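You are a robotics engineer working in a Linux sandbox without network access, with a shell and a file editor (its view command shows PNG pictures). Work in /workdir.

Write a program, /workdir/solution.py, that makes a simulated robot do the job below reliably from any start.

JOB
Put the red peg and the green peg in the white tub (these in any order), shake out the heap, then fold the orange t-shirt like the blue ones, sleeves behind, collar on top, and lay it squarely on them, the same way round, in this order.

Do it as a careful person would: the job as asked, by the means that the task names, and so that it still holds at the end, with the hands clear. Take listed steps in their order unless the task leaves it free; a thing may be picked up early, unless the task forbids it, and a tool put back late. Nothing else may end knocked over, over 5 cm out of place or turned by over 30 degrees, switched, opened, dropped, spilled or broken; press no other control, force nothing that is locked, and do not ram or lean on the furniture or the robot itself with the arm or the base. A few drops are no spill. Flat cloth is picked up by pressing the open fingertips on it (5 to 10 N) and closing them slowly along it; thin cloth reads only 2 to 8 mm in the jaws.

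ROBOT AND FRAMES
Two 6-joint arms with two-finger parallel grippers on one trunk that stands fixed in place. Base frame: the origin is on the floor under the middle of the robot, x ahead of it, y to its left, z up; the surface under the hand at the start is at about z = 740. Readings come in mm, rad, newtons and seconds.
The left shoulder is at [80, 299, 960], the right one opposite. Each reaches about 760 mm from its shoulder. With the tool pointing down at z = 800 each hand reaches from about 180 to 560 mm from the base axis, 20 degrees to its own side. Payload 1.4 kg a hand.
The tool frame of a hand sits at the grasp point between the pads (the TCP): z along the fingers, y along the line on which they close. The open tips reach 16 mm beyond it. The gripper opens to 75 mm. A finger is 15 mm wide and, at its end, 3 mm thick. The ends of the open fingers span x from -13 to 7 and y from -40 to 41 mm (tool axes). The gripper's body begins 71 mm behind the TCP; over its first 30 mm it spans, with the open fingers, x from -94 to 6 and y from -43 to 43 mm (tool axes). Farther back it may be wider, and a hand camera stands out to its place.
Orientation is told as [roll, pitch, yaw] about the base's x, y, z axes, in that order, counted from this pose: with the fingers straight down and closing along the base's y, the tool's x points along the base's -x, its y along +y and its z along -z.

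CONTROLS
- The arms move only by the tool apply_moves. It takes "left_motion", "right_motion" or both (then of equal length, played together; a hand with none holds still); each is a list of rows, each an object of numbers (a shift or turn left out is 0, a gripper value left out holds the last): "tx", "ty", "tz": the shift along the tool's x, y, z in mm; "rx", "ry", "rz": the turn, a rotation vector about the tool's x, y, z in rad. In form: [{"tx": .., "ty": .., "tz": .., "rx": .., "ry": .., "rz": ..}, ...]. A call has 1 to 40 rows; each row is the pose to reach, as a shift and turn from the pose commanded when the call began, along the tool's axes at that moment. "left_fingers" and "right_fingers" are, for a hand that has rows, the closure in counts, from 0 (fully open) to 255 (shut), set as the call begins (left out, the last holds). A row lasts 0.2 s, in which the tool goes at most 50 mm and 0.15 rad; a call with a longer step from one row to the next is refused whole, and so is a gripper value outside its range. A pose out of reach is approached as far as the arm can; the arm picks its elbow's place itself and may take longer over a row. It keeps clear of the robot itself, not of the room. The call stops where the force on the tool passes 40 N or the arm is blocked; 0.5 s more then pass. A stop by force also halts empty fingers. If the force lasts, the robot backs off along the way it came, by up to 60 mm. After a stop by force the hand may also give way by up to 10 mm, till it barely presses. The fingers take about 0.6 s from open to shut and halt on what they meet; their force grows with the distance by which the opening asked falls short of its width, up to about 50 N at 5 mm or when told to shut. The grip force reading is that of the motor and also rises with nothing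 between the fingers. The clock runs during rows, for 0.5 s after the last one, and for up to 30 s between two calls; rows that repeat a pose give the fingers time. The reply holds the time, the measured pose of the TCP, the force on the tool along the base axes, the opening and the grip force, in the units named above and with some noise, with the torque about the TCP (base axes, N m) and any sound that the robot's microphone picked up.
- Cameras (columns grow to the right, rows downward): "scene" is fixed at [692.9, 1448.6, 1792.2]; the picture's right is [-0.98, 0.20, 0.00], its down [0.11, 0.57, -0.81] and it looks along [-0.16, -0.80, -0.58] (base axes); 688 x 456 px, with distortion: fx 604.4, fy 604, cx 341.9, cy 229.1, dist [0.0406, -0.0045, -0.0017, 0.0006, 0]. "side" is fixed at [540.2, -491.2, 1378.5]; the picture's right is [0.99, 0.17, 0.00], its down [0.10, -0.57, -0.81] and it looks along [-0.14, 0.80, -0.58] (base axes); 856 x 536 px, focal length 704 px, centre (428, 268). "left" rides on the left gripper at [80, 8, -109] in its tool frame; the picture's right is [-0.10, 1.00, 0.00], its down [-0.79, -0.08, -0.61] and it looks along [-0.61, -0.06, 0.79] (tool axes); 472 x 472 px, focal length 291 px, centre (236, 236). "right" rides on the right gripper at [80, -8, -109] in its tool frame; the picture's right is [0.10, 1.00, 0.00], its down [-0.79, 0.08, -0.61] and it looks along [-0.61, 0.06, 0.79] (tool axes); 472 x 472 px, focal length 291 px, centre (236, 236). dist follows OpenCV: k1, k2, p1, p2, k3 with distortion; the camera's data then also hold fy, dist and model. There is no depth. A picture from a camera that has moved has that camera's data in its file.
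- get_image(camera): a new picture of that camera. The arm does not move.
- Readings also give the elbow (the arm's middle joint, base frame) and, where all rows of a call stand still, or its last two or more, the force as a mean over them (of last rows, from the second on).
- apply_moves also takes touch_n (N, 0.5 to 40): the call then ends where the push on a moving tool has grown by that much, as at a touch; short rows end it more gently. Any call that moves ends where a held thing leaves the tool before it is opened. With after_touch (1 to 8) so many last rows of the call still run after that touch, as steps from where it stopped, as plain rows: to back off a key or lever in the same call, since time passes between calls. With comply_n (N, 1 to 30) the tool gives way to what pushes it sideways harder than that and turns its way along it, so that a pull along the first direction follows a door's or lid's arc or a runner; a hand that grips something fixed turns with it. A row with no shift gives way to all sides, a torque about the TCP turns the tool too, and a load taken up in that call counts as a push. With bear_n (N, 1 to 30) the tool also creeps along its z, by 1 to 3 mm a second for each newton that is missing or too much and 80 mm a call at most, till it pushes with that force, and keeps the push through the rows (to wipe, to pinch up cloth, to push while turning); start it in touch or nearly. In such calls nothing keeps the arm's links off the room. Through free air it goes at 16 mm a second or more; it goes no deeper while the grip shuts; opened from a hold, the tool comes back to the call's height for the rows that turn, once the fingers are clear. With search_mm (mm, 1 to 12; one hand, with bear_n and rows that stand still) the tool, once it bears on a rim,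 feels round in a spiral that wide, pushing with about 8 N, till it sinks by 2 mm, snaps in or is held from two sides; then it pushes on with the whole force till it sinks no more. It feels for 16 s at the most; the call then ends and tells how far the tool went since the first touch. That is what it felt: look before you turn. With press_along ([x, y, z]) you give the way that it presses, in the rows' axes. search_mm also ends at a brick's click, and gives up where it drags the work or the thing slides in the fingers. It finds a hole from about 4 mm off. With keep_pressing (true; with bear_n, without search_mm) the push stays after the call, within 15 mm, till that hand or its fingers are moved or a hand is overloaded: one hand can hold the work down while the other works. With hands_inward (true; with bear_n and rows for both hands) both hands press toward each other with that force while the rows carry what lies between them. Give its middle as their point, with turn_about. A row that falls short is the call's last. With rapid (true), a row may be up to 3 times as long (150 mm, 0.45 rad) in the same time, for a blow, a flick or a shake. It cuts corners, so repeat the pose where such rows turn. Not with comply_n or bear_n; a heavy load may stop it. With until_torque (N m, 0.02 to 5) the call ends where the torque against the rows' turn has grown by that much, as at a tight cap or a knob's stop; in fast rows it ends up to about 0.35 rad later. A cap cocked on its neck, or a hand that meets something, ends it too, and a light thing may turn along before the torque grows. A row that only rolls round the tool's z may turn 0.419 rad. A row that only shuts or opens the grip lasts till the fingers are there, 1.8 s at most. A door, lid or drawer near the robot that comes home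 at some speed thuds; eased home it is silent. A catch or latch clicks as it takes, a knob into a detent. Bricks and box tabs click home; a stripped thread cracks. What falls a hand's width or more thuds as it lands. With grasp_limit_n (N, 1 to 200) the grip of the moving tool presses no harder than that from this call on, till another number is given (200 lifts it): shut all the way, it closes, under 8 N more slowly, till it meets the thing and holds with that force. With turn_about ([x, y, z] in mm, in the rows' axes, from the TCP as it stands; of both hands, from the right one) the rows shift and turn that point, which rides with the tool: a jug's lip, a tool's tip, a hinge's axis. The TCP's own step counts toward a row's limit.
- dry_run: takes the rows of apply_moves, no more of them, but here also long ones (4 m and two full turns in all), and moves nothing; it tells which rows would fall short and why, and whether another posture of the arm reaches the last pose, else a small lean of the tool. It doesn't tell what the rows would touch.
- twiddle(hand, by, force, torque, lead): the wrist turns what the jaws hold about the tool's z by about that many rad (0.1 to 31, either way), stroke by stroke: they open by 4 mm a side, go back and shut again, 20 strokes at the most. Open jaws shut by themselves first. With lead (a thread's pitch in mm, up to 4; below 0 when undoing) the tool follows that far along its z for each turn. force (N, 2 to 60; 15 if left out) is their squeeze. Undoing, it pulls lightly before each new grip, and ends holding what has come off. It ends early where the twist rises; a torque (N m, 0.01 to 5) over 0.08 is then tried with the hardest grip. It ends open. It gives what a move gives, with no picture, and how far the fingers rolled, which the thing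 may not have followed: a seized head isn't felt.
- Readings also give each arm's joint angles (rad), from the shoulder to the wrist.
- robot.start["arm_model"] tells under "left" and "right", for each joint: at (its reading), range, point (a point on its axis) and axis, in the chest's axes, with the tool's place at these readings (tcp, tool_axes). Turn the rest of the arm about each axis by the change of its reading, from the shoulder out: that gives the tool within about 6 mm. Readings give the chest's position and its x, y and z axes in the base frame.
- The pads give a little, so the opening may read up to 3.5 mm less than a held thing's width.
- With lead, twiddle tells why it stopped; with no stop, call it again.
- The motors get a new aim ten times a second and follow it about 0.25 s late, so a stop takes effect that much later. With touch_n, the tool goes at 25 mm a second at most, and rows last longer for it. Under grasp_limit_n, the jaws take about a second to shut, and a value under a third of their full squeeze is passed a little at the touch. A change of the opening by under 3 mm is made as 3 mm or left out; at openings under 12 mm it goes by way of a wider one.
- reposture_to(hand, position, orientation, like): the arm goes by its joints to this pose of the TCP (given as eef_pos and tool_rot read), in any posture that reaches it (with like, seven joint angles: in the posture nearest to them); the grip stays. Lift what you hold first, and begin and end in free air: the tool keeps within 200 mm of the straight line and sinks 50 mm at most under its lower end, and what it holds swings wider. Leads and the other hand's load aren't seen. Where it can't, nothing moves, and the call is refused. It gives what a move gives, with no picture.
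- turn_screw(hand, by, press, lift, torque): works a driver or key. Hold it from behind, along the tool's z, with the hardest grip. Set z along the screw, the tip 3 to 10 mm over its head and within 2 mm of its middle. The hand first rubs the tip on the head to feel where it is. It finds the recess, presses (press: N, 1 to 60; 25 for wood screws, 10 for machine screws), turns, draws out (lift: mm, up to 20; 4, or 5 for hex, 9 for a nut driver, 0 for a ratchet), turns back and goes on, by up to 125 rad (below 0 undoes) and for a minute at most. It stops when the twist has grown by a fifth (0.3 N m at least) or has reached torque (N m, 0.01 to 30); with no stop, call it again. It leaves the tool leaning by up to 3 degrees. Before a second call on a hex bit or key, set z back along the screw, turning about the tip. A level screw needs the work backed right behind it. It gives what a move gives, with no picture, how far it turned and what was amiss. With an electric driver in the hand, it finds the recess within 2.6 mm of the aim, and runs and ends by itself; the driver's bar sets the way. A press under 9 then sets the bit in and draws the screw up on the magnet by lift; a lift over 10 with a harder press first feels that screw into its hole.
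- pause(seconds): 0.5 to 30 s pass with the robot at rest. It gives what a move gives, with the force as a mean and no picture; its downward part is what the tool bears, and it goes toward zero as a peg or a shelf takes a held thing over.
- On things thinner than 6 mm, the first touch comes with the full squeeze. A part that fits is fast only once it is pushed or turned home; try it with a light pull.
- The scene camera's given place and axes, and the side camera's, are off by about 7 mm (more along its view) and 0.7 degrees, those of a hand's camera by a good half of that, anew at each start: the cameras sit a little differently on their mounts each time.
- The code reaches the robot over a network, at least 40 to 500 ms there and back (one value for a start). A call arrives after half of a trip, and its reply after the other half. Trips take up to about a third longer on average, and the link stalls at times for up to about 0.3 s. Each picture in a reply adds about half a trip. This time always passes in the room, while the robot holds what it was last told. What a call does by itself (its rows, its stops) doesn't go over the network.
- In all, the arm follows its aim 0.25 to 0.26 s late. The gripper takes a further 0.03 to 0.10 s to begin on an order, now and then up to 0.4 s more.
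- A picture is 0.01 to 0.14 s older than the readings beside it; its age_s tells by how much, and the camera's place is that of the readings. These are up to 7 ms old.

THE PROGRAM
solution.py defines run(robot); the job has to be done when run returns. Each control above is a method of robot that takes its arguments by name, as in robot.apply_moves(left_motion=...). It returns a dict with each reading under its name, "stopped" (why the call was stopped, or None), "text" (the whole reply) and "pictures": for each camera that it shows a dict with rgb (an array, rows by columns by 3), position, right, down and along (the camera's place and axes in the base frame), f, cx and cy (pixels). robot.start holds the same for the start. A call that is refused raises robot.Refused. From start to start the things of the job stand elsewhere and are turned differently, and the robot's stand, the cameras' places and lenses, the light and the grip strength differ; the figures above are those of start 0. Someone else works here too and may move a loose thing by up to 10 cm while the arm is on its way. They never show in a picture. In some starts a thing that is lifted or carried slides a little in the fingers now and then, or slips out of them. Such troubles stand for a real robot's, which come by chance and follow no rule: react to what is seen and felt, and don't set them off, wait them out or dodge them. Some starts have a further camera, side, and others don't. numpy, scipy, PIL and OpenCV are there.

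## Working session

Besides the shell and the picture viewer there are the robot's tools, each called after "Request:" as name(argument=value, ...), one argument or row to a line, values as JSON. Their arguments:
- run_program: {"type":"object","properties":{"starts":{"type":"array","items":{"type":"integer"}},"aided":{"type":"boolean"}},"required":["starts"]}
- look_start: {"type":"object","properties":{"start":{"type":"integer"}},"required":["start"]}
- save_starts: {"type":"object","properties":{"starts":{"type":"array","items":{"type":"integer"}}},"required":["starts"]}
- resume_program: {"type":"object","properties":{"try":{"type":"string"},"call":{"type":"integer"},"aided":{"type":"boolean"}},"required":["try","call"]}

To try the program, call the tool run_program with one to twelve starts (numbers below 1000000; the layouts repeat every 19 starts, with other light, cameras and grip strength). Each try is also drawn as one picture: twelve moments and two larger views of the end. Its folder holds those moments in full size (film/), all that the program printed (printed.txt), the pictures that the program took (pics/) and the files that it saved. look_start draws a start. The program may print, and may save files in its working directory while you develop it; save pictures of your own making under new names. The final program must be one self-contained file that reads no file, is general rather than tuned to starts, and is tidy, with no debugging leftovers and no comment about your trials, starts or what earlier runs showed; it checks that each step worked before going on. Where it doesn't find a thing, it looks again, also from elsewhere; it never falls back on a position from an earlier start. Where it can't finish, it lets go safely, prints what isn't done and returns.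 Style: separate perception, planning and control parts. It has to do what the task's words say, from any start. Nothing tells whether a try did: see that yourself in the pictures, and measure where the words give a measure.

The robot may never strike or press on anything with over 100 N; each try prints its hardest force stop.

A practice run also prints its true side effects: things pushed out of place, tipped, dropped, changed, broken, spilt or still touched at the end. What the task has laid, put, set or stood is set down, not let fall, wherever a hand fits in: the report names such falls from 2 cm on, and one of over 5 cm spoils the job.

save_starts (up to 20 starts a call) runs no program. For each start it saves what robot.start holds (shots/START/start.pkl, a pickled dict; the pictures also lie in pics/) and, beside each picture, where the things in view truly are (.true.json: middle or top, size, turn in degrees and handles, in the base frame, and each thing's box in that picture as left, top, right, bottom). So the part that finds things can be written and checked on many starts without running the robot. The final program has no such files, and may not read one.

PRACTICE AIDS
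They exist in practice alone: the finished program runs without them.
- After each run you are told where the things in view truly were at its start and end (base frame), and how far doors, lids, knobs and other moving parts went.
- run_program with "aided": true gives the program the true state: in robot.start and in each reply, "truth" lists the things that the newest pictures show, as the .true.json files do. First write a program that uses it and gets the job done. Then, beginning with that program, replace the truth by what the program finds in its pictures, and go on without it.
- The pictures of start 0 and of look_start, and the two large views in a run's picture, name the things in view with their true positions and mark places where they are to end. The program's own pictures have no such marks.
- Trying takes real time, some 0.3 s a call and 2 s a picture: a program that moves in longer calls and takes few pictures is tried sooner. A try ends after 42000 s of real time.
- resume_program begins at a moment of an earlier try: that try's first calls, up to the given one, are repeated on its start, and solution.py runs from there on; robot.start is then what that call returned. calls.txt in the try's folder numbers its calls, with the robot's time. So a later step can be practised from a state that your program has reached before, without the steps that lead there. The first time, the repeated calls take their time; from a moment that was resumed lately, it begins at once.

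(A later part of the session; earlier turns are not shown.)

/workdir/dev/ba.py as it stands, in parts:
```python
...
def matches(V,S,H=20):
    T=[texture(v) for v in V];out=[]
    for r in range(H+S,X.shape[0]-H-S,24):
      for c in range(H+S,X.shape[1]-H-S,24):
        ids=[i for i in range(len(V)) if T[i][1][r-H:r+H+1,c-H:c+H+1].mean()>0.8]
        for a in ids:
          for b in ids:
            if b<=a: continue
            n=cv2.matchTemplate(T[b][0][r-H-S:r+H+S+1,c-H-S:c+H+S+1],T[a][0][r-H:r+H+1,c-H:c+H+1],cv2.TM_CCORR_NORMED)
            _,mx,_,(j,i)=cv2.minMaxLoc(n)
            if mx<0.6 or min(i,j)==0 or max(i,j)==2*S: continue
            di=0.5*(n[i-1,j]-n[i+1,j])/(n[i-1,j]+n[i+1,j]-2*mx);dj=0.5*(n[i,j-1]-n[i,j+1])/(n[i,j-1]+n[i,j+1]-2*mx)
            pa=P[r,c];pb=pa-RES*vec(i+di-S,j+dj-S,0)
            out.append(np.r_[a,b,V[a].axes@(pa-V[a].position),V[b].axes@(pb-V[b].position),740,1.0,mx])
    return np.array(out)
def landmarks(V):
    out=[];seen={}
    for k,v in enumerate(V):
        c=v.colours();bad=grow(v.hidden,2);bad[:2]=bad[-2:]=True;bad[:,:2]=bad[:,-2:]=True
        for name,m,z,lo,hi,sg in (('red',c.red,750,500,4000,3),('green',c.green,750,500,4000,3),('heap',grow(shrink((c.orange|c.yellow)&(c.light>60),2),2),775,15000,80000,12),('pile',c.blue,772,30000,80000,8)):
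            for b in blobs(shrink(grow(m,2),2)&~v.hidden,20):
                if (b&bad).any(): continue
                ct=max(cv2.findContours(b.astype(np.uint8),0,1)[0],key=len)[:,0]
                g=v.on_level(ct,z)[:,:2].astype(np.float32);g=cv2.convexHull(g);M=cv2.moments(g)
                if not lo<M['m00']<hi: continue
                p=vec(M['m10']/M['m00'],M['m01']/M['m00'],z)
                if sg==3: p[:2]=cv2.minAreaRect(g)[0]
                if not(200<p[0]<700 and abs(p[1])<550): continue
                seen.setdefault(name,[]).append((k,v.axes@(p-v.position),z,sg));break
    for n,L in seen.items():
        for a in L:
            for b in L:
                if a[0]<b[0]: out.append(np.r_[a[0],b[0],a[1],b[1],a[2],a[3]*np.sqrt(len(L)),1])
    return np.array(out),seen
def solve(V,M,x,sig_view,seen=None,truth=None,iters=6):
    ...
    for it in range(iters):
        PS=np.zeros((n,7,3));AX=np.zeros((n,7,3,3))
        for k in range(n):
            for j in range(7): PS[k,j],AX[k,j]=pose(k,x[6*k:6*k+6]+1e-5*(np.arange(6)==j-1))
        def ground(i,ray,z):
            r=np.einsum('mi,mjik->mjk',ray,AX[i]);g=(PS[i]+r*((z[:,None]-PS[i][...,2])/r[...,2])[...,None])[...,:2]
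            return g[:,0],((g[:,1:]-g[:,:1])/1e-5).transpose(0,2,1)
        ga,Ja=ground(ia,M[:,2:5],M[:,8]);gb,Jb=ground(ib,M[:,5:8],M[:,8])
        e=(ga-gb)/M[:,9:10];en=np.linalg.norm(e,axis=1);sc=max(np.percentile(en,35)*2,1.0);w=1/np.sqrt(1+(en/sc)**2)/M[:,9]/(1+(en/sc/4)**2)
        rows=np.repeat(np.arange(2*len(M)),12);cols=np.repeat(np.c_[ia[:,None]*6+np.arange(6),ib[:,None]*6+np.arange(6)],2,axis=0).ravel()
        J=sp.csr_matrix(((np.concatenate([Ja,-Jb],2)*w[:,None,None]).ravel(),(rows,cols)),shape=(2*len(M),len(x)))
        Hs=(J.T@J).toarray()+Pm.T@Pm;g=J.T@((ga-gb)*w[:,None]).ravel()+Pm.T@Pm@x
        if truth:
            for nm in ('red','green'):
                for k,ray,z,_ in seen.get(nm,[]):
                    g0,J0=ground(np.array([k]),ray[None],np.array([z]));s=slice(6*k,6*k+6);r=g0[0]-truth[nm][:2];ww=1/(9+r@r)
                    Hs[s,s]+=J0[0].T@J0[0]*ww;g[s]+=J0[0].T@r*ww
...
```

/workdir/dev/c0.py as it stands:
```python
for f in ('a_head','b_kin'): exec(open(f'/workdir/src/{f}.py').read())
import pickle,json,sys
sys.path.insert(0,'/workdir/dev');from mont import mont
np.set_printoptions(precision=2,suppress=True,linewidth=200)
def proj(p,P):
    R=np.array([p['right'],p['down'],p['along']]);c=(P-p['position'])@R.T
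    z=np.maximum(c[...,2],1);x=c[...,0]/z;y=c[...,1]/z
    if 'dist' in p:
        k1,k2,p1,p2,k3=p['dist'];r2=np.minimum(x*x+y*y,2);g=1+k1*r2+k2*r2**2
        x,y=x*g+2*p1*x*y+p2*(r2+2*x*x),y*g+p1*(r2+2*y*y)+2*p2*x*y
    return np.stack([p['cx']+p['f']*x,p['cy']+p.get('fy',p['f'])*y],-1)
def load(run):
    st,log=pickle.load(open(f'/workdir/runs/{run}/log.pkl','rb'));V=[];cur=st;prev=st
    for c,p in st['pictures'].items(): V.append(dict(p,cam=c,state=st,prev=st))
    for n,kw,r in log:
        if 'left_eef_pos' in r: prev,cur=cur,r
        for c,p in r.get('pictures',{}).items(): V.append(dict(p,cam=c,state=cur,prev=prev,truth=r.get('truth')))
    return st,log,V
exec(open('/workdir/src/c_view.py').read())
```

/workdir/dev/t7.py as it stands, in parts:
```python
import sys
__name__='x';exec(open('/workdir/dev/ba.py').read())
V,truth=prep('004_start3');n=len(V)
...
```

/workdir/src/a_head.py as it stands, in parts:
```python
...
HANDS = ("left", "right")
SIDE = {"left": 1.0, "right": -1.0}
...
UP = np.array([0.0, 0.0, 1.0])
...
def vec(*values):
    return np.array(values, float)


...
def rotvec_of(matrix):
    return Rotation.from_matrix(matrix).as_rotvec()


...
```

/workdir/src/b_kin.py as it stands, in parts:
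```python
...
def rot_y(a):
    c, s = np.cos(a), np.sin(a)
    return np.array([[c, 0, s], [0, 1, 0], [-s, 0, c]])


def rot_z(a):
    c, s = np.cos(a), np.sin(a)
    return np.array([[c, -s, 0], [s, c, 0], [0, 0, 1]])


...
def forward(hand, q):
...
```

View /workdir/view/a.png

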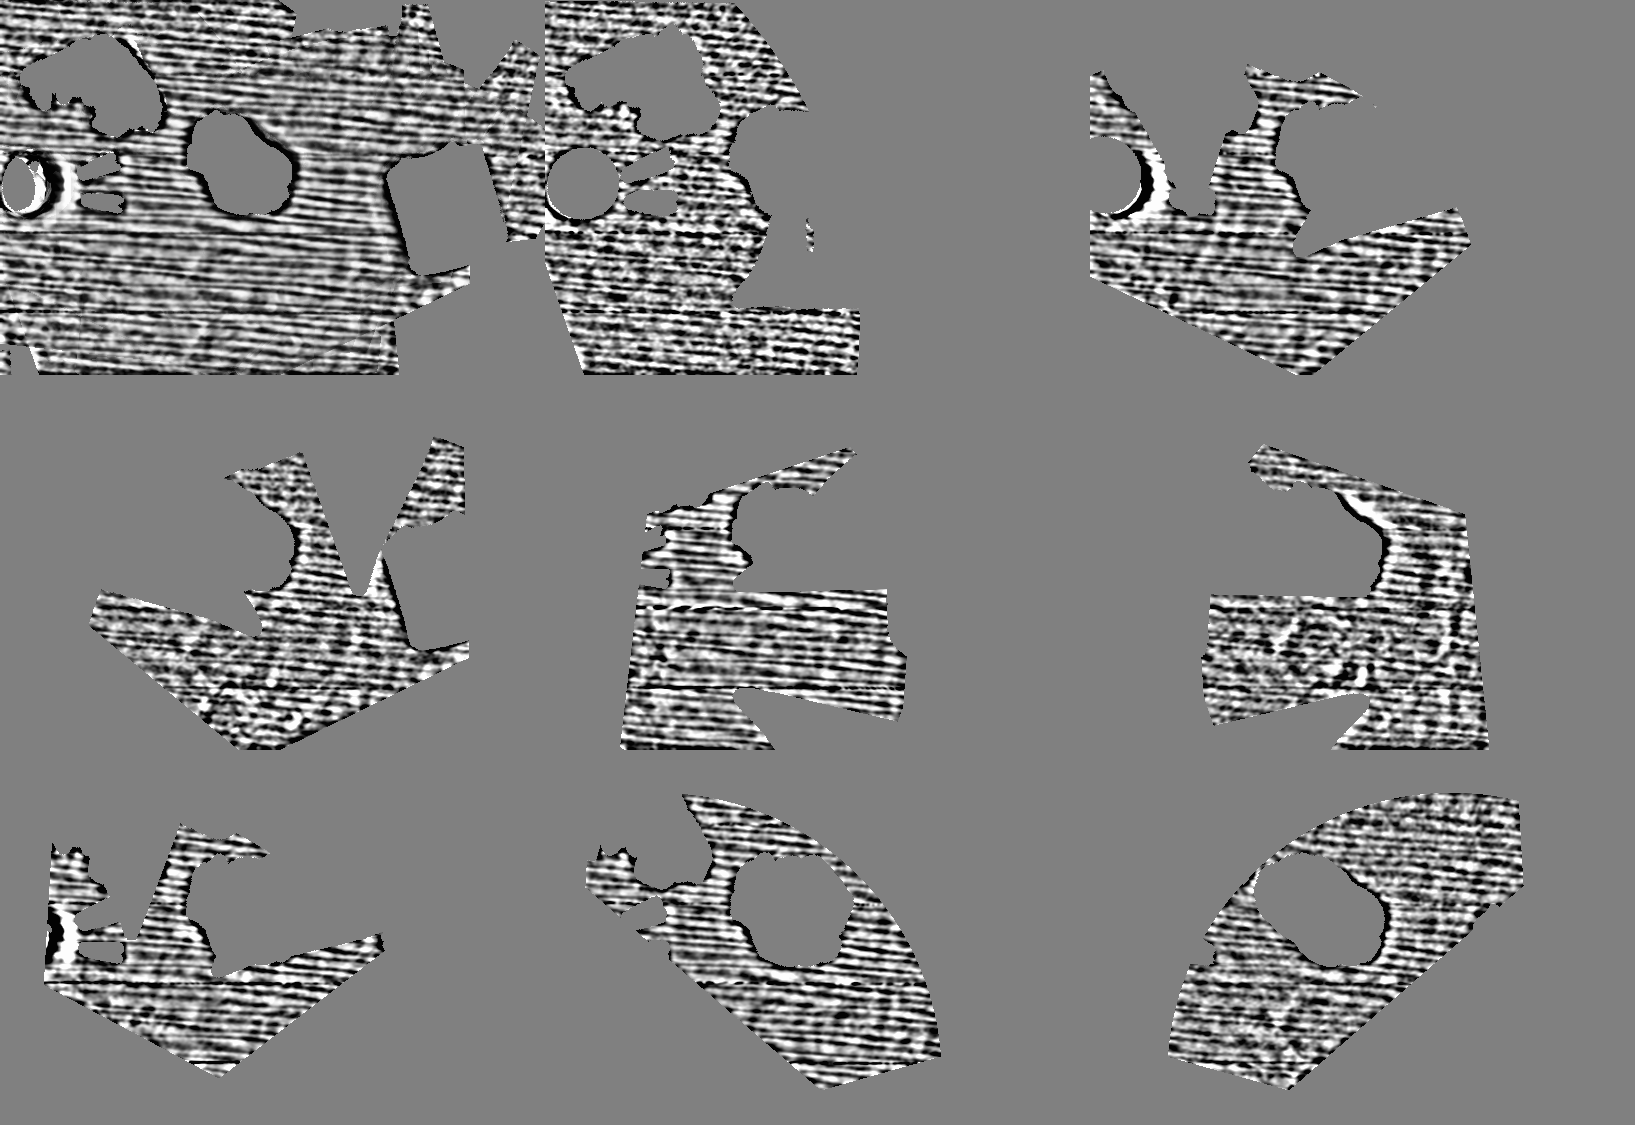

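```bash
cd /workdir; python3 - <<'E'
s=open('dev/ba.py').read()
s=s.replace("""            di=0.5*(n[i-1,j]-n[i+1,j])/(n[i-1,j]+n[i+1,j]-2*mx);dj=0.5*(n[i,j-1]-n[i,j+1])/(n[i,j-1]+n[i,j+1]-2*mx)
""","""            hh=np.array([[n[i-1,j]+n[i+1,j]-2*mx,0],[0,n[i,j-1]+n[i,j+1]-2*mx]]);hh[0,1]=hh[1,0]=(n[i+1,j+1]+n[i-1,j-1]-n[i+1,j-1]-n[i-1,j+1])/4
            if np.linalg.det(hh)<=0: continue
            di,dj=-np.linalg.solve(hh,[(n[i+1,j]-n[i-1,j])/2,(n[i,j+1]-n[i,j-1])/2])
""").replace("740,1.0,mx]","740,np.sqrt((1.02-mx)/0.2),mx]").replace("a[3]*np.sqrt(len(L)),1]","a[3]*np.sqrt(len(L)),2]")
s=s.replace("""        e=(ga-gb)/M[:,9:10];""","""        Wm=np.where(M[:,10,None,None]>1.5,np.eye(2),np.array([[1/0.5,-0.05/0.5],[0,1/4.]]))
        hs=PS[ia,0,2]+PS[ib,0,2]-1480;dz=(PS[:,1:,2]-PS[:,:1,2])/1e-5
        Ja=Wm@(Ja-(ga-gb)[:,:,None]*(dz[ia]/hs[:,None])[:,None]);Jb=Wm@(Jb+(ga-gb)[:,:,None]*(dz[ib]/hs[:,None])[:,None])
        ga=np.einsum('mij,mj->mi',Wm,ga);gb=np.einsum('mij,mj->mi',Wm,gb)
        e=(ga-gb)/M[:,9:10];""")
open('dev/ba.py','w').write(s)
E
export OMP_NUM_THREADS=1 OPENBLAS_NUM_THREADS=1; python3 dev/ba.py 3 & python3 dev/ba.py 4 > /tmp/o4; wait; cat /tmp/o4
```

```text
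3 {'red': 13, 'green': 11, 'heap': 9, 'pile': 1} [ 0.85  0.02 -0.57  2.19  1.65  0.21  0.02 -0.35  0.94  1.4   1.73 -2.22]
5245 [0.3  0.52 0.88 1.62] [ 0.84  0.8  -1.1   2.6   1.5  -0.07 -0.11  0.81 -0.73  3.    0.93 -1.  ]
5657 [0.3  0.52 0.89 1.63] [ 0.59  0.9  -1.14  2.54  1.36 -0.36  0.05  1.07 -1.09  3.14  0.97 -0.82]
5466 [0.3  0.5  0.8  1.21] [ 0.38  1.2  -1.56  2.61  1.31 -0.63  0.08  1.43 -1.54  3.23  0.95 -0.7 ]
5143 [0.29 0.47 0.72 0.98] [ 0.22  1.32 -1.67  2.53  1.25 -0.81  0.2   1.68 -1.94  3.36  1.04 -0.52]
l 297 [ 0.27  1.18 -1.15  2.04  1.32 -0.71] [0.3 0.2 0.3 0.3 0.1 0.3] [-2.9  3.7  1.4]
l 535 [ 0.01  1.21 -1.52  2.39  1.51 -0.89] [0.2 0.2 0.3 0.2 0.1 0.2] [-1.6  5.9  1.8]
l 493 [ 0.03  0.89 -1.16  2.1   1.28 -0.88] [0.1 0.3 0.4 0.3 0.1 0.2] [-1.6  4.8  1.2]
l 412 [ 0.6   1.63 -2.41  3.06  1.58 -0.65] [0.1 0.3 0.5 0.3 0.1 0.2] [-3.4  2.4  0.7]
l 425 [ 0.55  2.25 -3.31  3.19  1.16 -0.61] [0.1 0.3 0.5 0.3 0.1 0.2] [-1.1  0.2  0.2]
l 338 [ 0.76  2.01 -2.88  2.97  1.29 -0.49] [0.2 0.3 0.5 0.3 0.1 0.2] [-2.  -0.8  0. ]
l 210 [-0.15  1.34 -1.57  2.67  0.83 -0.94] [0.4 0.4 0.7 0.5 0.3 0.4] [-3.8  4.7 -1.4]
l 413 [-0.08  1.04 -1.29  2.71  1.29 -0.92] [0.2 0.3 0.5 0.4 0.2 0.3] [-3.4  6.7 -2.2]
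l 458 [ 0.36  1.35 -1.48  2.84  1.29 -0.92] [0.2 0.3 0.5 0.4 0.1 0.3] [-4.3  3.4 -3.6]
l 452 [-0.14  0.74 -0.73  2.16  1.09 -1.1 ] [0.3 0.3 0.4 0.3 0.2 0.3] [-2.2  6.5 -1. ]
l 353 [ 0.04  1.   -0.96  2.37  1.12 -1.33] [0.2 0.2 0.2 0.3 0.2 0.3] [-3.   6.5 -2.1]
l 131 [ 0.76  1.52 -2.1   2.62  1.35 -0.4 ] [0.2 0.5 0.7 0.6 0.3 0.3] [-2.1 -0.5 -0. ]
l 509 [-0.04  1.37 -1.64  2.38  1.5  -0.96] [0.2 0.2 0.3 0.2 0.1 0.2] [-0.9  6.   1.5]
r 396 [-0.6   2.4  -2.82  3.88  0.55 -1.23] [0.2 0.3 0.5 0.3 0.1 0.3] [ 1.  -7.7 -1.3]
r 397 [ 0.33  1.66 -1.71  3.1   0.95 -0.31] [0.2 0.3 0.4 0.3 0.1 0.3] [-4.5 -3.1  1. ]
r 381 [ 0.24  1.33 -1.55  2.85  1.22 -0.21] [0.2 0.4 0.5 0.3 0.1 0.3] [-3.9 -3.9  0.5]
r 303 [ 0.12  2.22 -3.22  4.07  0.89 -0.77] [0.2 0.4 0.6 0.3 0.1 0.2] [-4.2 -4.2  0.4]
r 341 [ 0.15  1.95 -2.63  3.53  0.93 -0.54] [0.2 0.4 0.7 0.3 0.1 0.2] [-4.8 -2.8 -0.1]
r 219 [ 0.53  2.02 -2.8   3.81  1.01 -0.24] [0.2 0.4 0.7 0.4 0.1 0.3] [-5.9  0.   0.2]
r 292 [ 0.36  1.58 -1.66  3.61  1.01 -0.4 ] [0.4 0.4 0.7 0.4 0.3 0.5] [-7.1 -3.2 -2.8]
r 501 [ 0.36  1.88 -2.21  3.67  1.62 -0.45] [0.3 0.4 0.5 0.4 0.2 0.3] [-4.1 -5.1 -3.4]
r 543 [ 0.33  1.52 -1.65  3.39  1.07 -0.85] [0.3 0.4 0.6 0.4 0.2 0.4] [-5.8 -3.3 -3.7]
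r 484 [ 0.46  1.44 -1.06  2.97  1.53 -0.19] [0.3 0.3 0.4 0.3 0.2 0.4] [-3.8 -4.9 -3.3]
r 371 [-0.28  1.28 -0.85  2.85  0.64 -1.35] [0.3 0.3 0.3 0.3 0.2 0.3] [-5.3 -8.2 -4.6]
r 97 [ 0.53  1.34 -1.95  3.7   1.41 -0.01] [0.3 0.3 0.6 0.4 0.3 0.4] [-7.  -1.2  1.6]
r 398 [ 0.1   1.61 -1.59  3.04  0.92 -0.36] [0.2 0.3 0.4 0.3 0.1 0.3] [-4.4 -4.2  0.8]
s 256 [-0.07  0.09  1.06  0.48 -0.19  0.46] [0.2 0.2 0.2 0.1 0.1 0.1] 
s 281 [-0.4  -0.06  0.31  0.41 -0.51  0.38] [0.2 0.2 0.2 0.1 0.1 0.1] 
4 {'red': 15, 'green': 13, 'heap': 10, 'pile': 1} [-0.31 -0.25 -0.41  2.08  0.65  6.1  -0.25 -0.35  0.48  1.55  1.35  1.38]
6340 [0.3  0.48 0.76 1.14] [-0.45  0.35  0.04  1.72  0.58  5.43  0.12  0.23 -0.25  1.99  1.22  1.5 ]
6345 [0.29 0.46 0.72 1.1 ] [-0.59  0.59 -0.44  1.93  0.51  5.18 -0.03  0.26 -0.46  2.12  1.2   1.4 ]
6196 [0.29 0.47 0.73 1.05] [-0.77  0.87 -0.99  2.13  0.43  4.86 -0.13  0.49 -1.03  2.47  1.25  1.42]
6022 [0.28 0.46 0.69 0.95] [-0.83  0.99 -1.25  2.27  0.38  4.77 -0.17  0.63 -1.36  2.67  1.28  1.37]
l 371 [-1.02  1.03 -0.8   1.73  0.45  4.74] [0.2 0.2 0.2 0.2 0.1 0.3] [-2.7  1.9  0.6]
l 693 [-0.92  0.84 -0.96  2.09  0.68  4.93] [0.1 0.2 0.3 0.2 0.  0.2] [-3.2  4.1  1.2]
l 571 [-0.9   0.36 -0.4   1.75  0.66  5.04] [0.1 0.2 0.3 0.2 0.1 0.2] [-6.8  9.   0.8]
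l 492 [-0.39  1.29 -1.9   2.74  0.77  5.17] [0.1 0.2 0.4 0.3 0.  0.2] [-3.8  2.4  0.7]
l 477 [-0.29  1.91 -2.85  2.82  0.55  5.34] [0.1 0.3 0.5 0.3 0.1 0.2] [-3.6  0.3  0.2]
l 301 [-0.46  1.75 -2.47  2.53  0.24  5.01] [0.1 0.4 0.7 0.4 0.1 0.2] [-1.1 -0.1 -0.2]
l 181 [-1.59  0.73 -0.89  2.19 -0.39  4.35] [0.4 0.4 0.8 0.5 0.3 0.5] [-3.9  4.  -1.6]
l 483 [-1.14  0.97 -1.46  2.96  0.32  4.79] [0.2 0.3 0.5 0.3 0.2 0.2] [-5.5  5.9 -1.1]
l 543 [-0.58  1.11 -1.28  2.81  0.42  4.8 ] [0.2 0.3 0.5 0.3 0.1 0.3] [-3.2  1.8 -0.7]
l 536 [-1.5   0.25 -0.2   1.9  -0.06  4.34] [0.3 0.3 0.4 0.3 0.2 0.3] [-5.9  8.6 -3.7]
l 441 [-0.97  0.53 -0.32  1.96  0.19  4.42] [0.2 0.2 0.2 0.2 0.2 0.3] [-3.6  5.2 -3. ]
l 178 [-0.26  1.44 -2.1   2.63  0.49  5.32] [0.2 0.4 0.6 0.5 0.2 0.3] [-1.5 -0.9  0.4]
l 694 [-0.93  0.89 -0.98  2.03  0.72  4.96] [0.1 0.2 0.3 0.2 0.  0.2] [-2.8  4.1  1.1]
r 468 [ 0.27 -0.03 -0.14  1.85  1.99  1.96] [0.2 0.3 0.4 0.3 0.1 0.3] [-2.2 -6.8  0.8]
r 527 [-0.    0.51 -1.13  2.48  1.45  1.48] [0.2 0.3 0.3 0.2 0.  0.3] [-4.3 -4.9  3.8]
r 540 [-0.11  1.   -1.89  3.16  1.7   1.65] [0.2 0.3 0.4 0.2 0.1 0.3] [-4.5 -7.4  4.3]
r 421 [-0.06  0.59 -1.22  2.48  1.32  1.27] [0.1 0.3 0.5 0.3 0.1 0.2] [-4.2 -5.2  2.6]
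r 442 [-0.16  1.19 -2.07  2.85  1.08  1.31] [0.2 0.4 0.7 0.3 0.1 0.2] [-4.5 -4.   2.5]
r 212 [-0.02  1.31 -2.32  2.93  1.16  1.34] [0.2 0.4 0.7 0.4 0.1 0.3] [-3.8 -2.6  2.2]
r 223 [-0.81  0.48 -1.3   2.73  0.59  0.97] [0.4 0.4 0.6 0.4 0.3 0.4] [-6.6 -6.3  0.9]
r 605 [-0.41  0.48 -1.21  2.89  1.28  1.34] [0.3 0.3 0.5 0.3 0.2 0.3] [-6.  -7.8 -0.1]
r 536 [ 0.03  0.67 -1.51  2.92  1.33  1.45] [0.3 0.3 0.5 0.4 0.1 0.3] [-5.5 -3.9  0.3]
r 652 [-0.07  0.82 -1.73  3.28  1.39  1.64] [0.3 0.3 0.4 0.3 0.2 0.4] [-6.  -7.4  1.8]
r 380 [-0.37 -0.11 -0.36  2.34  1.    0.98] [0.2 0.3 0.3 0.2 0.2 0.3] [-4.2 -7.5  0.2]
r 125 [-0.12  0.99 -2.    3.1   1.28  1.31] [0.2 0.3 0.6 0.4 0.2 0.4] [-3.3 -3.7  3.3]
r 514 [-0.39  0.51 -1.15  2.42  1.39  1.43] [0.2 0.3 0.3 0.2 0.  0.3] [-3.5 -6.4  3.9]
s 310 [ 0.4   0.08 -0.26  0.15 -0.08  0.96] [0.2 0.2 0.2 0.1 0.1 0.1] 
s 128 [ 0.06  0.08 -0.27 -0.02 -0.07  0.2 ] [0.3 0.3 0.3 0.1 0.1 0.1] 
```

```bash
cd /workdir; export OMP_NUM_THREADS=1 OPENBLAS_NUM_THREADS=1; (python3 dev/ba.py 0 1 2 5 6 >/tmp/o1 & python3 dev/ba.py 8 9 10 11 12 > /tmp/o2; wait); cat > dev/t8.py <<'E'
exec(open('dev/c0.py').read())
np.set_printoptions(precision=2,suppress=True,linewidth=200,formatter={'float':lambda x:'%5.2f'%x})
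for s in (0,1,2,3,4,5,6,8,9,10,11,12):
  D=pickle.load(open(f'/tmp/ba{s}.pkl','rb'))
  for h in HANDS:
    A=[]
    for cam,q,d,sd,cnt,st,prev in D:
        if cam!=h: continue
        p,R=forward(h,q);p2,R2=forward(h,q+d);Z=rot_z(-SIDE[h]*q[0])
        A.append(np.r_[np.degrees(rotvec_of(R.T@R2)),np.degrees(Z.T@rotvec_of(R2@R.T)),p2-p,np.degrees([d[1:4].sum(),d[4],d[5]-d[0]])])
    A=np.array(A)
    if s==4: print(A)
    print(s,h[0],'tool',A[:,:3].mean(0),A[:,:3].std(0),'arm',A[:,3:6].std(0),'pos',A[:,6:9].mean(0),A[:,6:9].std(0),'j',A[:,9:].std(0))
E
python3 dev/t8.py
```

```text
0 l tool [-1.40 -1.06  1.09] [ 0.46  0.59  0.23] arm [ 0.13  0.12  0.36] pos [-0.99 -0.26  1.55] [ 1.29  1.74  1.54] j [ 0.14  0.12  0.16]
0 r tool [ 0.81  3.82 -2.29] [ 1.96  0.71  0.49] arm [ 0.55  0.33  0.42] pos [-4.35 -6.01 -2.23] [ 2.19  3.00  2.93] j [ 0.20  0.29  0.21]
1 l tool [ 0.67  0.65 -3.93] [ 0.49  0.54  0.17] arm [ 0.66  0.43  0.37] pos [-1.36  0.70 -1.26] [ 2.10  2.66  0.96] j [ 0.18  0.30  0.17]
1 r tool [-0.59  0.42  0.31] [ 0.26  0.40  0.16] arm [ 0.18  0.12  0.23] pos [-2.00 -0.88  0.01] [ 0.68  0.87  0.73] j [ 0.12  0.18  0.17]
2 l tool [ 2.27 -0.62 -2.21] [ 0.52  0.86  0.19] arm [ 0.27  0.25  0.73] pos [-3.60 -1.31 -0.70] [ 2.00  0.94  1.36] j [ 0.18  0.21  0.17]
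2 r tool [-0.18  2.57 -1.08] [ 1.33  0.48  0.37] arm [ 0.35  0.30  0.17] pos [-5.29 -4.71 -2.26] [ 1.51  2.38  2.40] j [ 0.20  0.18  0.18]
3 l tool [-1.00  2.16  1.08] [ 0.94  0.23  0.31] arm [ 0.14  0.22  0.35] pos [-2.48  3.80 -0.27] [ 1.02  2.61  1.61] j [ 0.22  0.19  0.18]
3 r tool [ 0.85  2.91 -0.77] [ 1.27  0.44  0.36] arm [ 0.30  0.26  0.26] pos [-4.61 -3.99 -1.12] [ 1.93  2.16  2.06] j [ 0.24  0.31  0.21]
[[-0.69  1.88 -5.76  0.48  1.98  5.75 -2.73  1.91  0.58  1.96  0.45  5.76]
 [-0.77  1.94 -5.85  0.70  1.98  5.85 -3.16  4.06  1.18  1.97  0.68  5.85]
 [ 1.26  1.32 -5.93  0.75  1.68  5.93 -6.81  9.00  0.79  1.70  0.66  5.94]
 [-0.85  2.10 -5.54  0.90  2.10  5.53 -3.75  2.44  0.71  2.13  0.77  5.56]
 [ 0.33  1.93 -5.62  0.61  1.84  5.63 -3.63  0.32  0.24  1.87  0.55  5.63]
 [-0.48  1.77 -5.47  0.21  1.83  5.47 -1.11 -0.12 -0.23  1.82  0.24  5.46]
 [-0.83  2.02 -5.57 -2.31  1.58  5.29 -3.90  4.01 -1.56  2.03 -0.39  5.94]
 [-0.47  2.45 -6.04 -1.78  2.89  5.58 -5.46  5.87 -1.15  2.47  0.32  5.92]
 [-1.67  1.80 -6.06 -1.32  3.96  5.03 -3.24  1.81 -0.73  2.63  0.42  5.39]
 [ 0.85  2.06 -5.36 -1.90  1.23  5.34 -5.91  8.65 -3.72  1.96 -0.06  5.83]
 [-1.34  1.95 -4.95 -1.57  1.45  5.05 -3.63  5.21 -2.99  2.18  0.19  5.39]
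 [-0.72  1.90 -5.57  0.57  1.95  5.57 -1.54 -0.88  0.41  1.97  0.49  5.58]
 [-0.76  1.91 -5.89  0.91  1.95  5.86 -2.82  4.12  1.06  1.94  0.72  5.89]]
4 l tool [-0.47  1.92 -5.66] [ 0.79  0.24  0.30] arm [ 1.21  0.67  0.28] pos [-3.67  3.57 -0.42] [ 1.55  2.98  1.50] j [ 0.25  0.32  0.20]
[[ 2.59 -0.27  1.65 -2.02  1.63 -1.66 -2.17 -6.78  0.76  1.68  1.99  1.69]
 [ 1.49  1.82  1.43 -1.49  1.82 -1.44 -4.35 -4.89  3.81  1.85  1.45  1.48]
 [-1.36  2.48  1.74 -1.72  2.24 -1.75 -4.53 -7.41  4.28  2.26  1.70  1.77]
 [ 1.34  1.83  1.33 -1.34  1.84 -1.31 -4.24 -5.18  2.56  1.85  1.32  1.34]
 [ 0.11  2.24  1.45 -1.12  1.95 -1.43 -4.54 -3.96  2.50  1.96  1.08  1.47]
 [ 1.47  1.68  1.34 -1.16  1.90 -1.36 -3.82 -2.59  2.25  1.91  1.16  1.36]
 [ 1.33  1.74  1.50 -0.09  1.81 -1.93 -6.63 -6.26  0.94  1.91  0.59  1.78]
 [ 1.08  2.35  1.85 -0.55  2.26 -2.16 -6.03 -7.77 -0.05  2.16  1.28  1.74]
 [ 2.07  1.23  1.97 -0.72  2.47 -1.76 -5.49 -3.93  0.28  2.08  1.33  1.42]
 [-0.37  2.72  1.29 -0.59  2.09 -2.11 -5.98 -7.42  1.76  2.37  1.39  1.70]
 [ 1.71  1.42  0.98 -0.52  1.70 -1.65 -4.24 -7.46  0.24  1.87  1.00  1.35]
 [ 1.45  1.97  1.40 -1.30  2.07 -1.41 -3.32 -3.71  3.29  2.08  1.28  1.43]
 [ 1.40  1.77  1.80 -1.44  1.77 -1.76 -3.51 -6.40  3.90  1.78  1.39  1.82]]
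4 r tool [ 1.10  1.77  1.52] [ 1.01  0.71  0.26] arm [ 0.53  0.24  0.27] pos [-4.52 -5.67  2.04] [ 1.19  1.66  1.45] j [ 0.19  0.32  0.18]
5 l tool [ 0.15  3.09  3.24] [ 1.44  0.54  0.48] arm [ 0.76  0.52  0.21] pos [ 1.05  2.79 -3.42] [ 1.40  2.43  3.03] j [ 0.29  0.24  0.26]
5 r tool [ 0.23 -1.27 -0.17] [ 0.57  0.38  0.22] arm [ 0.13  0.16  0.17] pos [-1.57  0.62  1.46] [ 0.98  1.15  1.52] j [ 0.19  0.23  0.16]
6 l tool [-0.03  2.42 -0.30] [ 1.33  0.52  0.38] arm [ 0.29  0.20  0.21] pos [ 2.55  3.95 -3.27] [ 0.97  2.50  2.54] j [ 0.19  0.38  0.19]
6 r tool [-1.64 -3.99  1.73] [ 2.06  1.01  0.55] arm [ 0.26  0.22  0.67] pos [ 2.67  6.79  1.61] [ 2.48  2.79  3.70] j [ 0.17  0.19  0.19]
8 l tool [-0.42  1.36 -2.41] [ 0.45  0.18  0.20] arm [ 0.61  0.28  0.21] pos [-1.37  1.12 -0.71] [ 1.02  1.39  0.80] j [ 0.14  0.31  0.19]
8 r tool [-0.41  1.99 -0.97] [ 0.95  0.38  0.28] arm [ 0.40  0.26  0.18] pos [-3.50 -3.16 -1.46] [ 1.10  1.94  1.68] j [ 0.19  0.23  0.17]
9 l tool [-1.90  3.07  2.55] [ 1.36  0.45  0.34] arm [ 0.24  0.27  0.60] pos [-2.98  5.05  1.94] [ 1.42  2.70  2.21] j [ 0.24  0.15  0.18]
9 r tool [ 2.44  4.29 -1.76] [ 2.30  1.26  0.54] arm [ 0.20  0.21  0.71] pos [-9.91 -10.45  1.15] [ 2.72  3.54  3.70] j [ 0.16  0.19  0.18]
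10 l tool [ 3.04  1.52  1.61] [ 0.66  1.44  0.21] arm [ 0.66  0.32  0.55] pos [-1.99  0.88  0.59] [ 2.61  2.00  1.71] j [ 0.21  0.34  0.17]
10 r tool [ 2.90  2.87 -3.74] [ 1.63  1.18  0.33] arm [ 0.73  0.38  0.84] pos [-3.03 -8.44 -0.42] [ 2.17  2.44  3.07] j [ 0.22  0.44  0.13]
11 l tool [ 1.51  1.19 -1.61] [ 0.36  0.85  0.22] arm [ 0.23  0.19  0.52] pos [-0.63  0.97 -1.86] [ 1.14  1.22  1.22] j [ 0.18  0.26  0.20]
11 r tool [-0.14  0.21  2.70] [ 0.18  0.12  0.18] arm [ 0.60  0.26  0.29] pos [-1.79  0.28 -0.29] [ 1.15  0.90  0.69] j [ 0.13  0.19  0.18]
12 l tool [ 1.54 -4.90 -1.28] [ 2.35  0.75  0.61] arm [ 0.19  0.20  0.53] pos [ 1.06 -6.02  0.48] [ 2.79  2.93  4.37] j [ 0.15  0.27  0.21]
12 r tool [-0.24 -0.63  1.11] [ 0.43  0.25  0.19] arm [ 0.29  0.18  0.22] pos [ 3.86  3.20 -1.09] [ 0.85  0.92  1.16] j [ 0.19  0.24  0.17]
```

```bash
cd /workdir; cat > dev/t9.py <<'E'
exec(open('dev/c0.py').read())
np.set_printoptions(precision=2,suppress=True,linewidth=200,formatter={'float':lambda x:'%5.2f'%x})
SS=(0,1,2,3,4,5,6,8,9,10,11,12);rows=[];ys=[];RR=[];ids=[]
for si,s in enumerate(SS):
  D=pickle.load(open(f'/tmp/ba{s}.pkl','rb'))
  for h in HANDS:
    E=[e for e in D if e[0]==h]
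    def res(x):
        return np.concatenate([np.degrees(rotvec_of(forward(h,e[1]+np.r_[0,0,0,x])[1].T@forward(h,e[1]+e[2])[1])) for e in E])
    x=optimize.least_squares(res,np.zeros(3)).x;r=res(x).reshape(-1,3)
    def res6(x):
        return np.concatenate([np.r_[np.degrees(rotvec_of(forward(h,e[1]+x)[1].T@forward(h,e[1]+e[2])[1]))*7,forward(h,e[1]+x)[0]-forward(h,e[1]+e[2])[0]] for e in E])
    x6=optimize.least_squares(res6,np.zeros(6)).x;r6=res6(x6).reshape(-1,6).std(0)
    print(s,h[0],np.degrees(x),r.std(0),'| 6:',np.degrees(x6),r6[:3]/7,r6[3:]);RR.append(r*vec(SIDE[h],1,SIDE[h]))
    for e in E:
        q=e[1];p,R=forward(h,q);p2,R2=forward(h,q+e[2]);F=[]
        for j in range(3): F.append(forward(h,q+np.eye(6)[3+j]*x[j])[0]-p)
        dR=forward(h,q+np.r_[0,0,0,x])[1]-R
        F+=[dR[:,0],dR[:,2],R[:,0],R[:,2],UP]
        G=np.zeros((3,24));G[0,2*si]=G[1,2*si+1]=1
        rows.append(np.c_[np.array(F).T,G]);ys.append(p2-p)
A=np.concatenate(rows);y=np.concatenate(ys)
for sel in ([0,1,2,3,4],[0,1,2],[3,4],[]):
    c=sel+list(range(5,32));k=np.linalg.lstsq(A[:,c],y,rcond=None)[0];r=(y-A[:,c]@k).reshape(24,-1,3);print(sel,k[:len(sel)+3],r.std((0,1)),r.std(1).mean(0))
    if len(sel)==5: print(r.mean(1).T)
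print(np.mean(RR,0).T)
E
python3 dev/t9.py
```

```text
0 l [-1.35  1.32 -1.11] [ 0.23  0.21  0.16] | 6: [ 0.95 -1.34  1.34 -1.30  1.50 -0.20] [ 0.13  0.13  0.15] [ 0.87  0.90  2.07]
0 r [ 4.26  1.25 -2.24] [ 0.23  0.22  0.20] | 6: [ 0.11  2.41 -2.47  4.31  1.25 -2.13] [ 0.25  0.23  0.20] [ 1.31  2.07  1.99]
1 l [ 0.82 -0.77  3.91] [ 0.32  0.19  0.17] | 6: [-0.82  0.22  0.01  0.60 -0.89  3.12] [ 0.28  0.19  0.16] [ 2.14  1.68  0.77]
1 r [ 0.41 -0.73  0.29] [ 0.17  0.15  0.16] | 6: [-0.41 -0.09  0.11  0.39 -0.79 -0.11] [ 0.15  0.14  0.16] [ 0.74  0.78  0.81]
2 l [-0.45 -2.51  2.22] [ 0.19  0.17  0.18] | 6: [-1.02 -1.05  1.42 -0.76 -2.66  1.24] [ 0.20  0.17  0.16] [ 1.64  1.16  1.23]
2 r [ 2.94  0.05 -1.06] [ 0.15  0.23  0.19] | 6: [-0.32  1.09 -0.89  2.72  0.01 -1.37] [ 0.13  0.21  0.19] [ 1.43  1.40  1.23]
3 l [ 2.22  1.29 -1.05] [ 0.19  0.23  0.18] | 6: [ 0.35  1.21 -1.44  2.44  1.35 -0.72] [ 0.15  0.22  0.18] [ 1.40  2.12  0.78]
3 r [ 3.15  1.03 -0.73] [ 0.23  0.25  0.21] | 6: [ 0.15  1.54 -1.66  3.26  1.03 -0.58] [ 0.23  0.25  0.21] [ 1.51  1.33  1.35]
4 l [ 2.07  0.55  5.68] [ 0.20  0.18  0.19] | 6: [-0.65  0.85 -0.98  2.17  0.50  5.04] [ 0.23  0.22  0.18] [ 1.75  2.20  0.82]
4 r [ 1.99  1.35  1.55] [ 0.16  0.27  0.17] | 6: [-0.10  0.56 -1.19  2.61  1.36  1.45] [ 0.17  0.27  0.17] [ 1.34  1.01  0.70]
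5 l [ 3.41  0.55 -3.20] [ 0.14  0.33  0.27] | 6: [ 0.11  2.96 -2.95  3.36  0.55 -3.10] [ 0.15  0.33  0.27] [ 1.55  2.51  3.29]
5 r [-1.43  0.23 -0.18] [ 0.17  0.14  0.15] | 6: [ 0.30 -1.49  1.57 -1.48  0.27  0.11] [ 0.16  0.15  0.16] [ 0.62  1.30  2.04]
6 l [ 2.79  0.30  0.32] [ 0.30  0.21  0.17] | 6: [-0.59  2.67 -2.66  2.74  0.24 -0.25] [ 0.28  0.20  0.18] [ 1.19  3.16  3.11]
6 r [-4.46 -2.06  1.80] [ 0.19  0.13  0.21] | 6: [-0.28 -2.89  3.52 -5.04 -2.13  1.54] [ 0.20  0.11  0.20] [ 1.05  2.04  3.06]
8 l [ 1.35  0.57  2.42] [ 0.23  0.17  0.18] | 6: [-0.06  0.91 -1.00  1.43  0.58  2.36] [ 0.23  0.17  0.18] [ 1.30  1.08  0.74]
8 r [ 2.25 -0.25 -0.96] [ 0.16  0.25  0.18] | 6: [-0.34  0.98 -0.90  2.16 -0.30 -1.28] [ 0.13  0.24  0.17] [ 0.98  1.28  1.08]
9 l [ 3.02  2.43 -2.48] [ 0.22  0.27  0.17] | 6: [ 0.86  1.84 -2.64  3.82  2.54 -1.66] [ 0.13  0.23  0.17] [ 1.73  1.95  1.36]
9 r [ 4.66  3.12 -1.64] [ 0.19  0.19  0.18] | 6: [ 0.61  1.38 -1.86  5.15  3.18 -1.05] [ 0.17  0.19  0.18] [ 1.44  1.65  1.18]
10 l [ 2.18 -3.04 -1.71] [ 0.30  0.19  0.16] | 6: [-1.19  1.51 -2.07  2.79 -3.17 -2.86] [ 0.29  0.20  0.15] [ 1.75  1.95  1.56]
10 r [ 3.10  3.31 -3.70] [ 0.37  0.26  0.13] | 6: [ 0.80  1.56 -1.84  3.41  3.39 -2.93] [ 0.41  0.25  0.13] [ 1.26  1.42  1.35]
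11 l [ 1.28 -1.68  1.60] [ 0.23  0.16  0.20] | 6: [-1.05  0.93 -0.78  1.14 -1.81  0.59] [ 0.21  0.17  0.18] [ 1.45  1.35  0.75]
11 r [ 0.23 -0.13  2.70] [ 0.15  0.14  0.18] | 6: [-0.19 -0.14  0.22  0.15 -0.16  2.52] [ 0.16  0.14  0.18] [ 0.90  0.67  0.87]
12 l [-5.43 -1.81  1.35] [ 0.16  0.16  0.19] | 6: [-0.13 -4.22  5.25 -6.40 -1.86  1.23] [ 0.14  0.15  0.19] [ 1.84  2.53  4.69]
12 r [-0.78 -0.18  1.11] [ 0.16  0.19  0.17] | 6: [ 0.09  0.27 -0.06 -0.99 -0.16  1.19] [ 0.16  0.19  0.17] [ 0.75  1.05  0.62]
[0, 1, 2, 3, 4] [ 1.95  3.05  2.37 -88.22 -405.01  1.29 -4.25 -4.13] [ 2.29  2.53  2.06] [ 1.12  1.79  1.37]
[[-1.00  1.00  0.54 -0.54 -0.04  0.04  0.60 -0.60  0.90 -0.90  3.48 -3.48  2.74 -2.74  0.58 -0.58  2.95 -2.95  1.74 -1.74  1.44 -1.44 -3.29  3.29]
 [-0.86  0.86  1.81 -1.81  2.80 -2.80  0.22 -0.22  2.60 -2.60 -0.74  0.74 -0.07  0.07  0.78 -0.78  0.70 -0.70  2.35 -2.35  1.55 -1.55 -2.36  2.36]
 [ 1.38 -1.24 -0.82  0.28 -0.32 -1.44  0.32 -0.30  0.14  2.58 -2.62  1.36 -2.49  0.79 -0.27 -0.76  2.56  2.02  1.24  0.58 -1.27  0.01 -0.70 -1.02]]
[0, 1, 2] [ 0.26  0.63  0.35  1.29 -4.09 -4.27] [ 2.29  2.52  2.16] [ 1.10  1.78  1.39]
[3, 4] [10.58 77.45  1.24 -4.08 -4.21] [ 2.58  2.40  2.10] [ 1.13  1.69  1.39]
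[] [ 2.18 -4.88 -4.78] [ 2.19  3.89  2.66] [ 1.62  2.09  1.92]
[[ 0.01 -0.03 -0.11 -0.02  0.10  0.15  0.14 -0.22 -0.13  0.06  0.03  0.01 -0.05]
 [-0.14 -0.15  0.03  0.01 -0.16 -0.09  0.11  0.22  0.10  0.15  0.12 -0.09 -0.13]
 [-0.08 -0.09 -0.23  0.17  0.00  0.16 -0.08 -0.11  0.22 -0.07  0.30  0.02 -0.22]]
```

```bash
cd /workdir; cat > dev/t9.py <<'E'
exec(open('dev/c0.py').read())
np.set_printoptions(precision=2,suppress=True,linewidth=200,formatter={'float':lambda x:'%5.1f'%x})
SS=(0,1,2,3,4,5,6,8,9,10,11,12);out={}
for si,s in enumerate(SS):
  D=pickle.load(open(f'/tmp/ba{s}.pkl','rb'))
  for h in HANDS:
    E=[e for e in D if e[0]==h]
    def res(x):
        return np.concatenate([np.degrees(rotvec_of(forward(h,e[1]+np.r_[0,0,0,x])[1].T@forward(h,e[1]+e[2])[1])) for e in E])
    x=optimize.least_squares(res,np.zeros(3)).x
    y=np.concatenate([forward(h,e[1]+e[2])[0]-forward(h,e[1]+np.r_[0,0,0,x])[0] for e in E])
    B={'base':np.concatenate([np.eye(3) for e in E]),'tool':np.concatenate([forward(h,e[1])[1] for e in E]),'j1':np.concatenate([rot_z(-SIDE[h]*e[1][0]) for e in E]),
       'fore':np.concatenate([rot_z(-SIDE[h]*e[1][0])@rot_y(e[1][1]+e[1][2]) for e in E])}
    for n,A in B.items():
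        k=np.linalg.lstsq(A,y,rcond=None)[0];r=(y-A@k).reshape(-1,3);out.setdefault(n,[]).append(r*vec(1,SIDE[h],1))
    if (s,h) in ((12,'left'),(9,'right'),(6,'right')):
        print(s,h,np.degrees(x))
        for e in E: print(forward(h,e[1])[0],np.degrees(e[1]),forward(h,e[1]+e[2])[0]-forward(h,e[1])[0],forward(h,e[1]+np.r_[0,0,0,x])[0]-forward(h,e[1])[0])
for n,r in out.items(): r=np.array(r);print(n,r.std((0,1)),(r-r.mean(0)).std((0,1)))
print(np.array(out['base']).mean(0).T)
E
python3 dev/t9.py
```

```text
6 right [ -4.5  -2.1   1.8]
[269.3 -10.1 978.1] [ 48.8  26.5  72.4  82.1  89.7  48.5] [ -2.1  12.5  -0.2] [  7.8  19.3  -0.4]
[329.8 -198.7 1006.0] [ 20.5  14.0  83.0  83.5  90.0   1.0] [  3.2   8.2  -1.7] [ 15.1  13.5  -2.7]
[398.4 -204.2 1005.7] [ 22.5  21.2  73.5  84.9  90.1 -67.2] [  1.4   7.2  -1.3] [ 13.7  12.8  -1.9]
[428.3 -155.6 943.0] [ 21.4  39.6  59.7  80.7  89.8  -0.1] [  2.9   7.2  -1.9] [ 14.8  13.7  -2.5]
[446.6 -276.5 976.9] [  6.7  37.2  55.9  87.4  90.0 -29.0] [  5.1   3.5  -2.0] [ 17.2   9.3  -3.1]
[439.7 -280.7 982.8] [  4.1  36.0  56.4  87.4  90.0 -10.3] [  6.4   3.6  -1.3] [ 18.0   8.7  -2.7]
[327.5 -250.1 1134.6] [ 12.0  -5.9  74.6  83.8  95.3  11.1] [  4.6   6.7   6.0] [ 16.3  11.0   6.3]
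[347.9 -172.4 1130.7] [ 22.9   3.8  65.8  83.9  85.4 -10.2] [  2.2   7.7   7.3] [ 13.3  13.6   6.3]
[334.2 -167.0 1128.8] [ 13.4   1.6  71.2  83.9  73.4  25.7] [  2.0   5.2   7.6] [ 14.5  10.3   7.7]
[330.2 -199.0 1131.4] [ 31.4  -5.3  77.2  81.8  99.2 -39.7] [ -0.9  10.3   4.2] [ 11.4  15.0   4.2]
[331.9 -153.1 908.0] [ 30.8  -2.6 124.7  33.4  99.2  18.0] [  0.1   8.1   5.4] [ 12.4  15.9   5.2]
[428.8 -273.8 852.7] [  3.6  35.9  86.6  57.6  90.0   4.2] [  5.7   1.6   0.7] [ 18.4   8.5  -2.4]
[334.0 -198.8 1005.0] [ 20.0  15.3  81.6  84.1  89.6   0.3] [  3.9   6.7  -1.8] [ 15.1  13.3  -2.8]
9 right [  4.7   3.1  -1.6]
[272.1   4.5 980.6] [ 49.7  28.5  68.8  82.4  89.4  49.4] [ -2.6 -16.2   1.1] [ -5.7 -22.0   1.4]
[333.2 -196.7 1006.1] [ 20.6  14.9  81.8  83.8  89.9   0.8] [ -9.7 -10.2   5.2] [-14.4 -16.4   4.8]
[395.0 -205.3 1004.9] [ 22.5  20.1  75.2  84.1  90.0 -67.2] [ -7.3 -11.6   5.2] [-13.1 -15.7   4.4]
[428.9 -156.4 941.3] [ 21.3  39.8  59.7  80.7  90.0  -0.0] [-10.4  -9.4   4.6] [-14.3 -16.6   4.7]
[464.0 -259.8 970.9] [  8.4  37.8  55.7  82.9  90.1 -25.8] [-11.1  -7.2   2.1] [-17.3 -12.8   4.2]
[459.1 -265.3 977.9] [  6.8  36.5  56.2  83.1  90.1 -16.8] [-11.2  -5.9   1.6] [-17.9 -12.5   3.8]
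[358.3 -254.8 1108.8] [  9.5   4.5  69.3  85.8  92.6   4.2] [-13.9 -10.0  -0.9] [-17.9 -13.4  -2.1]
[338.6 -173.3 1124.2] [ 22.9   3.1  67.7  84.7  84.7  -9.3] [-10.8 -13.6  -3.3] [-13.6 -16.9  -4.2]
[332.0 -166.5 1132.1] [ 13.7   1.6  70.3  84.6  73.5  25.5] [-12.4  -8.0  -5.8] [-15.0 -13.5  -7.3]
[328.7 -200.0 1129.6] [ 31.5  -5.9  78.3  81.3  99.6 -39.5] [ -8.5 -14.3  -0.5] [-11.2 -18.0  -1.7]
[332.3 -151.8 906.5] [ 31.0  -2.8 125.4  32.3  99.0  17.5] [ -9.3 -14.2  -4.2] [-12.0 -19.1  -3.4]
[426.6 -270.4 856.7] [  4.1  35.5  86.3  58.6  90.2   5.1] [-12.5  -3.4   4.5] [-18.6 -11.7   4.6]
[331.4 -204.3 1001.8] [ 19.2  14.8  83.1  83.7  89.7  -0.0] [ -9.4 -11.7   5.4] [-14.7 -16.1   5.2]
12 left [ -5.4  -1.8   1.4]
[307.5 241.0 977.1] [ 11.1   6.4  98.7  75.9  89.4  11.1] [  4.0  -3.9  -2.6] [ 21.4 -10.6  -2.9]
[327.4 199.7 1010.6] [ 20.3  12.8  83.4  83.6  89.8   1.1] [  1.9  -7.5  -2.4] [ 19.4 -13.9  -2.8]
[399.4 201.4 1000.2] [ 22.9  22.4  73.2  84.9  90.1 -67.1] [ -1.4  -7.7  -2.9] [ 18.0 -13.8  -2.0]
[430.2 157.1 942.9] [ 21.1  39.4  60.0  80.2  90.0  -0.0] [  2.0  -8.5  -3.8] [ 19.2 -14.1  -2.8]
[447.4 263.9 972.9] [  8.2  38.3  55.1  87.5  90.1 -26.2] [  4.9  -4.7  -5.4] [ 21.3  -9.4  -3.6]
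[419.9 301.1 1003.9] [ -4.7  27.6  64.5  87.1  89.8  39.3] [  4.9   1.4  -1.6] [ 23.9  -4.1  -0.8]
[331.9 249.6 1128.5] [ 11.9  -5.2  75.4  83.0  95.5  12.1] [  0.4  -6.0   4.2] [ 20.4 -10.7   7.7]
[345.9 172.9 1134.3] [ 23.0   2.5  66.6  83.1  85.3 -10.9] [ -2.2  -7.0   7.1] [ 17.2 -14.1   8.2]
[333.0 166.9 1129.1] [ 13.7   1.6  70.9  84.2  74.0  26.0] [  0.1  -4.5   7.1] [ 18.4 -10.4   8.4]
[328.6 200.0 1130.1] [ 31.3  -5.7  77.8  81.6  99.0 -39.6] [ -4.2  -9.7   4.4] [ 15.2 -16.1   6.1]
[330.5 151.5 903.3] [ 31.2  -2.1 125.4  32.6  99.3  18.4] [ -2.1  -9.7   6.0] [ 16.1 -17.1   6.5]
[427.9 270.2 856.5] [  4.1  35.8  85.9  58.7  90.1   4.9] [  3.2  -3.4  -0.9] [ 22.5  -7.9  -3.0]
[332.8 205.3 1003.1] [ 19.0  14.1  83.5  83.0  89.6  -0.6] [  2.3  -7.1  -2.9] [ 19.6 -13.4  -3.2]
base [  1.1   1.4   0.9] [  0.8   1.3   0.8]
tool [  3.0   3.1   1.4] [  2.9   2.9   1.3]
j1 [  1.3   1.7   0.9] [  0.9   1.5   0.8]
fore [  1.6   1.7   2.1] [  1.2   1.4   2.0]
[[  0.4   0.5   0.0  -0.1   1.2   0.8  -0.8  -0.7  -1.1  -1.0  -1.0   0.8   1.0]
 [  0.9  -0.2   0.3  -0.8  -0.6  -1.1   0.3   1.0  -0.7   0.0   1.0  -0.6   0.5]
 [ -0.4   0.1  -0.1  -0.5  -1.1  -0.7   0.9   0.9   0.4   0.4   0.0   0.2  -0.1]]
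```

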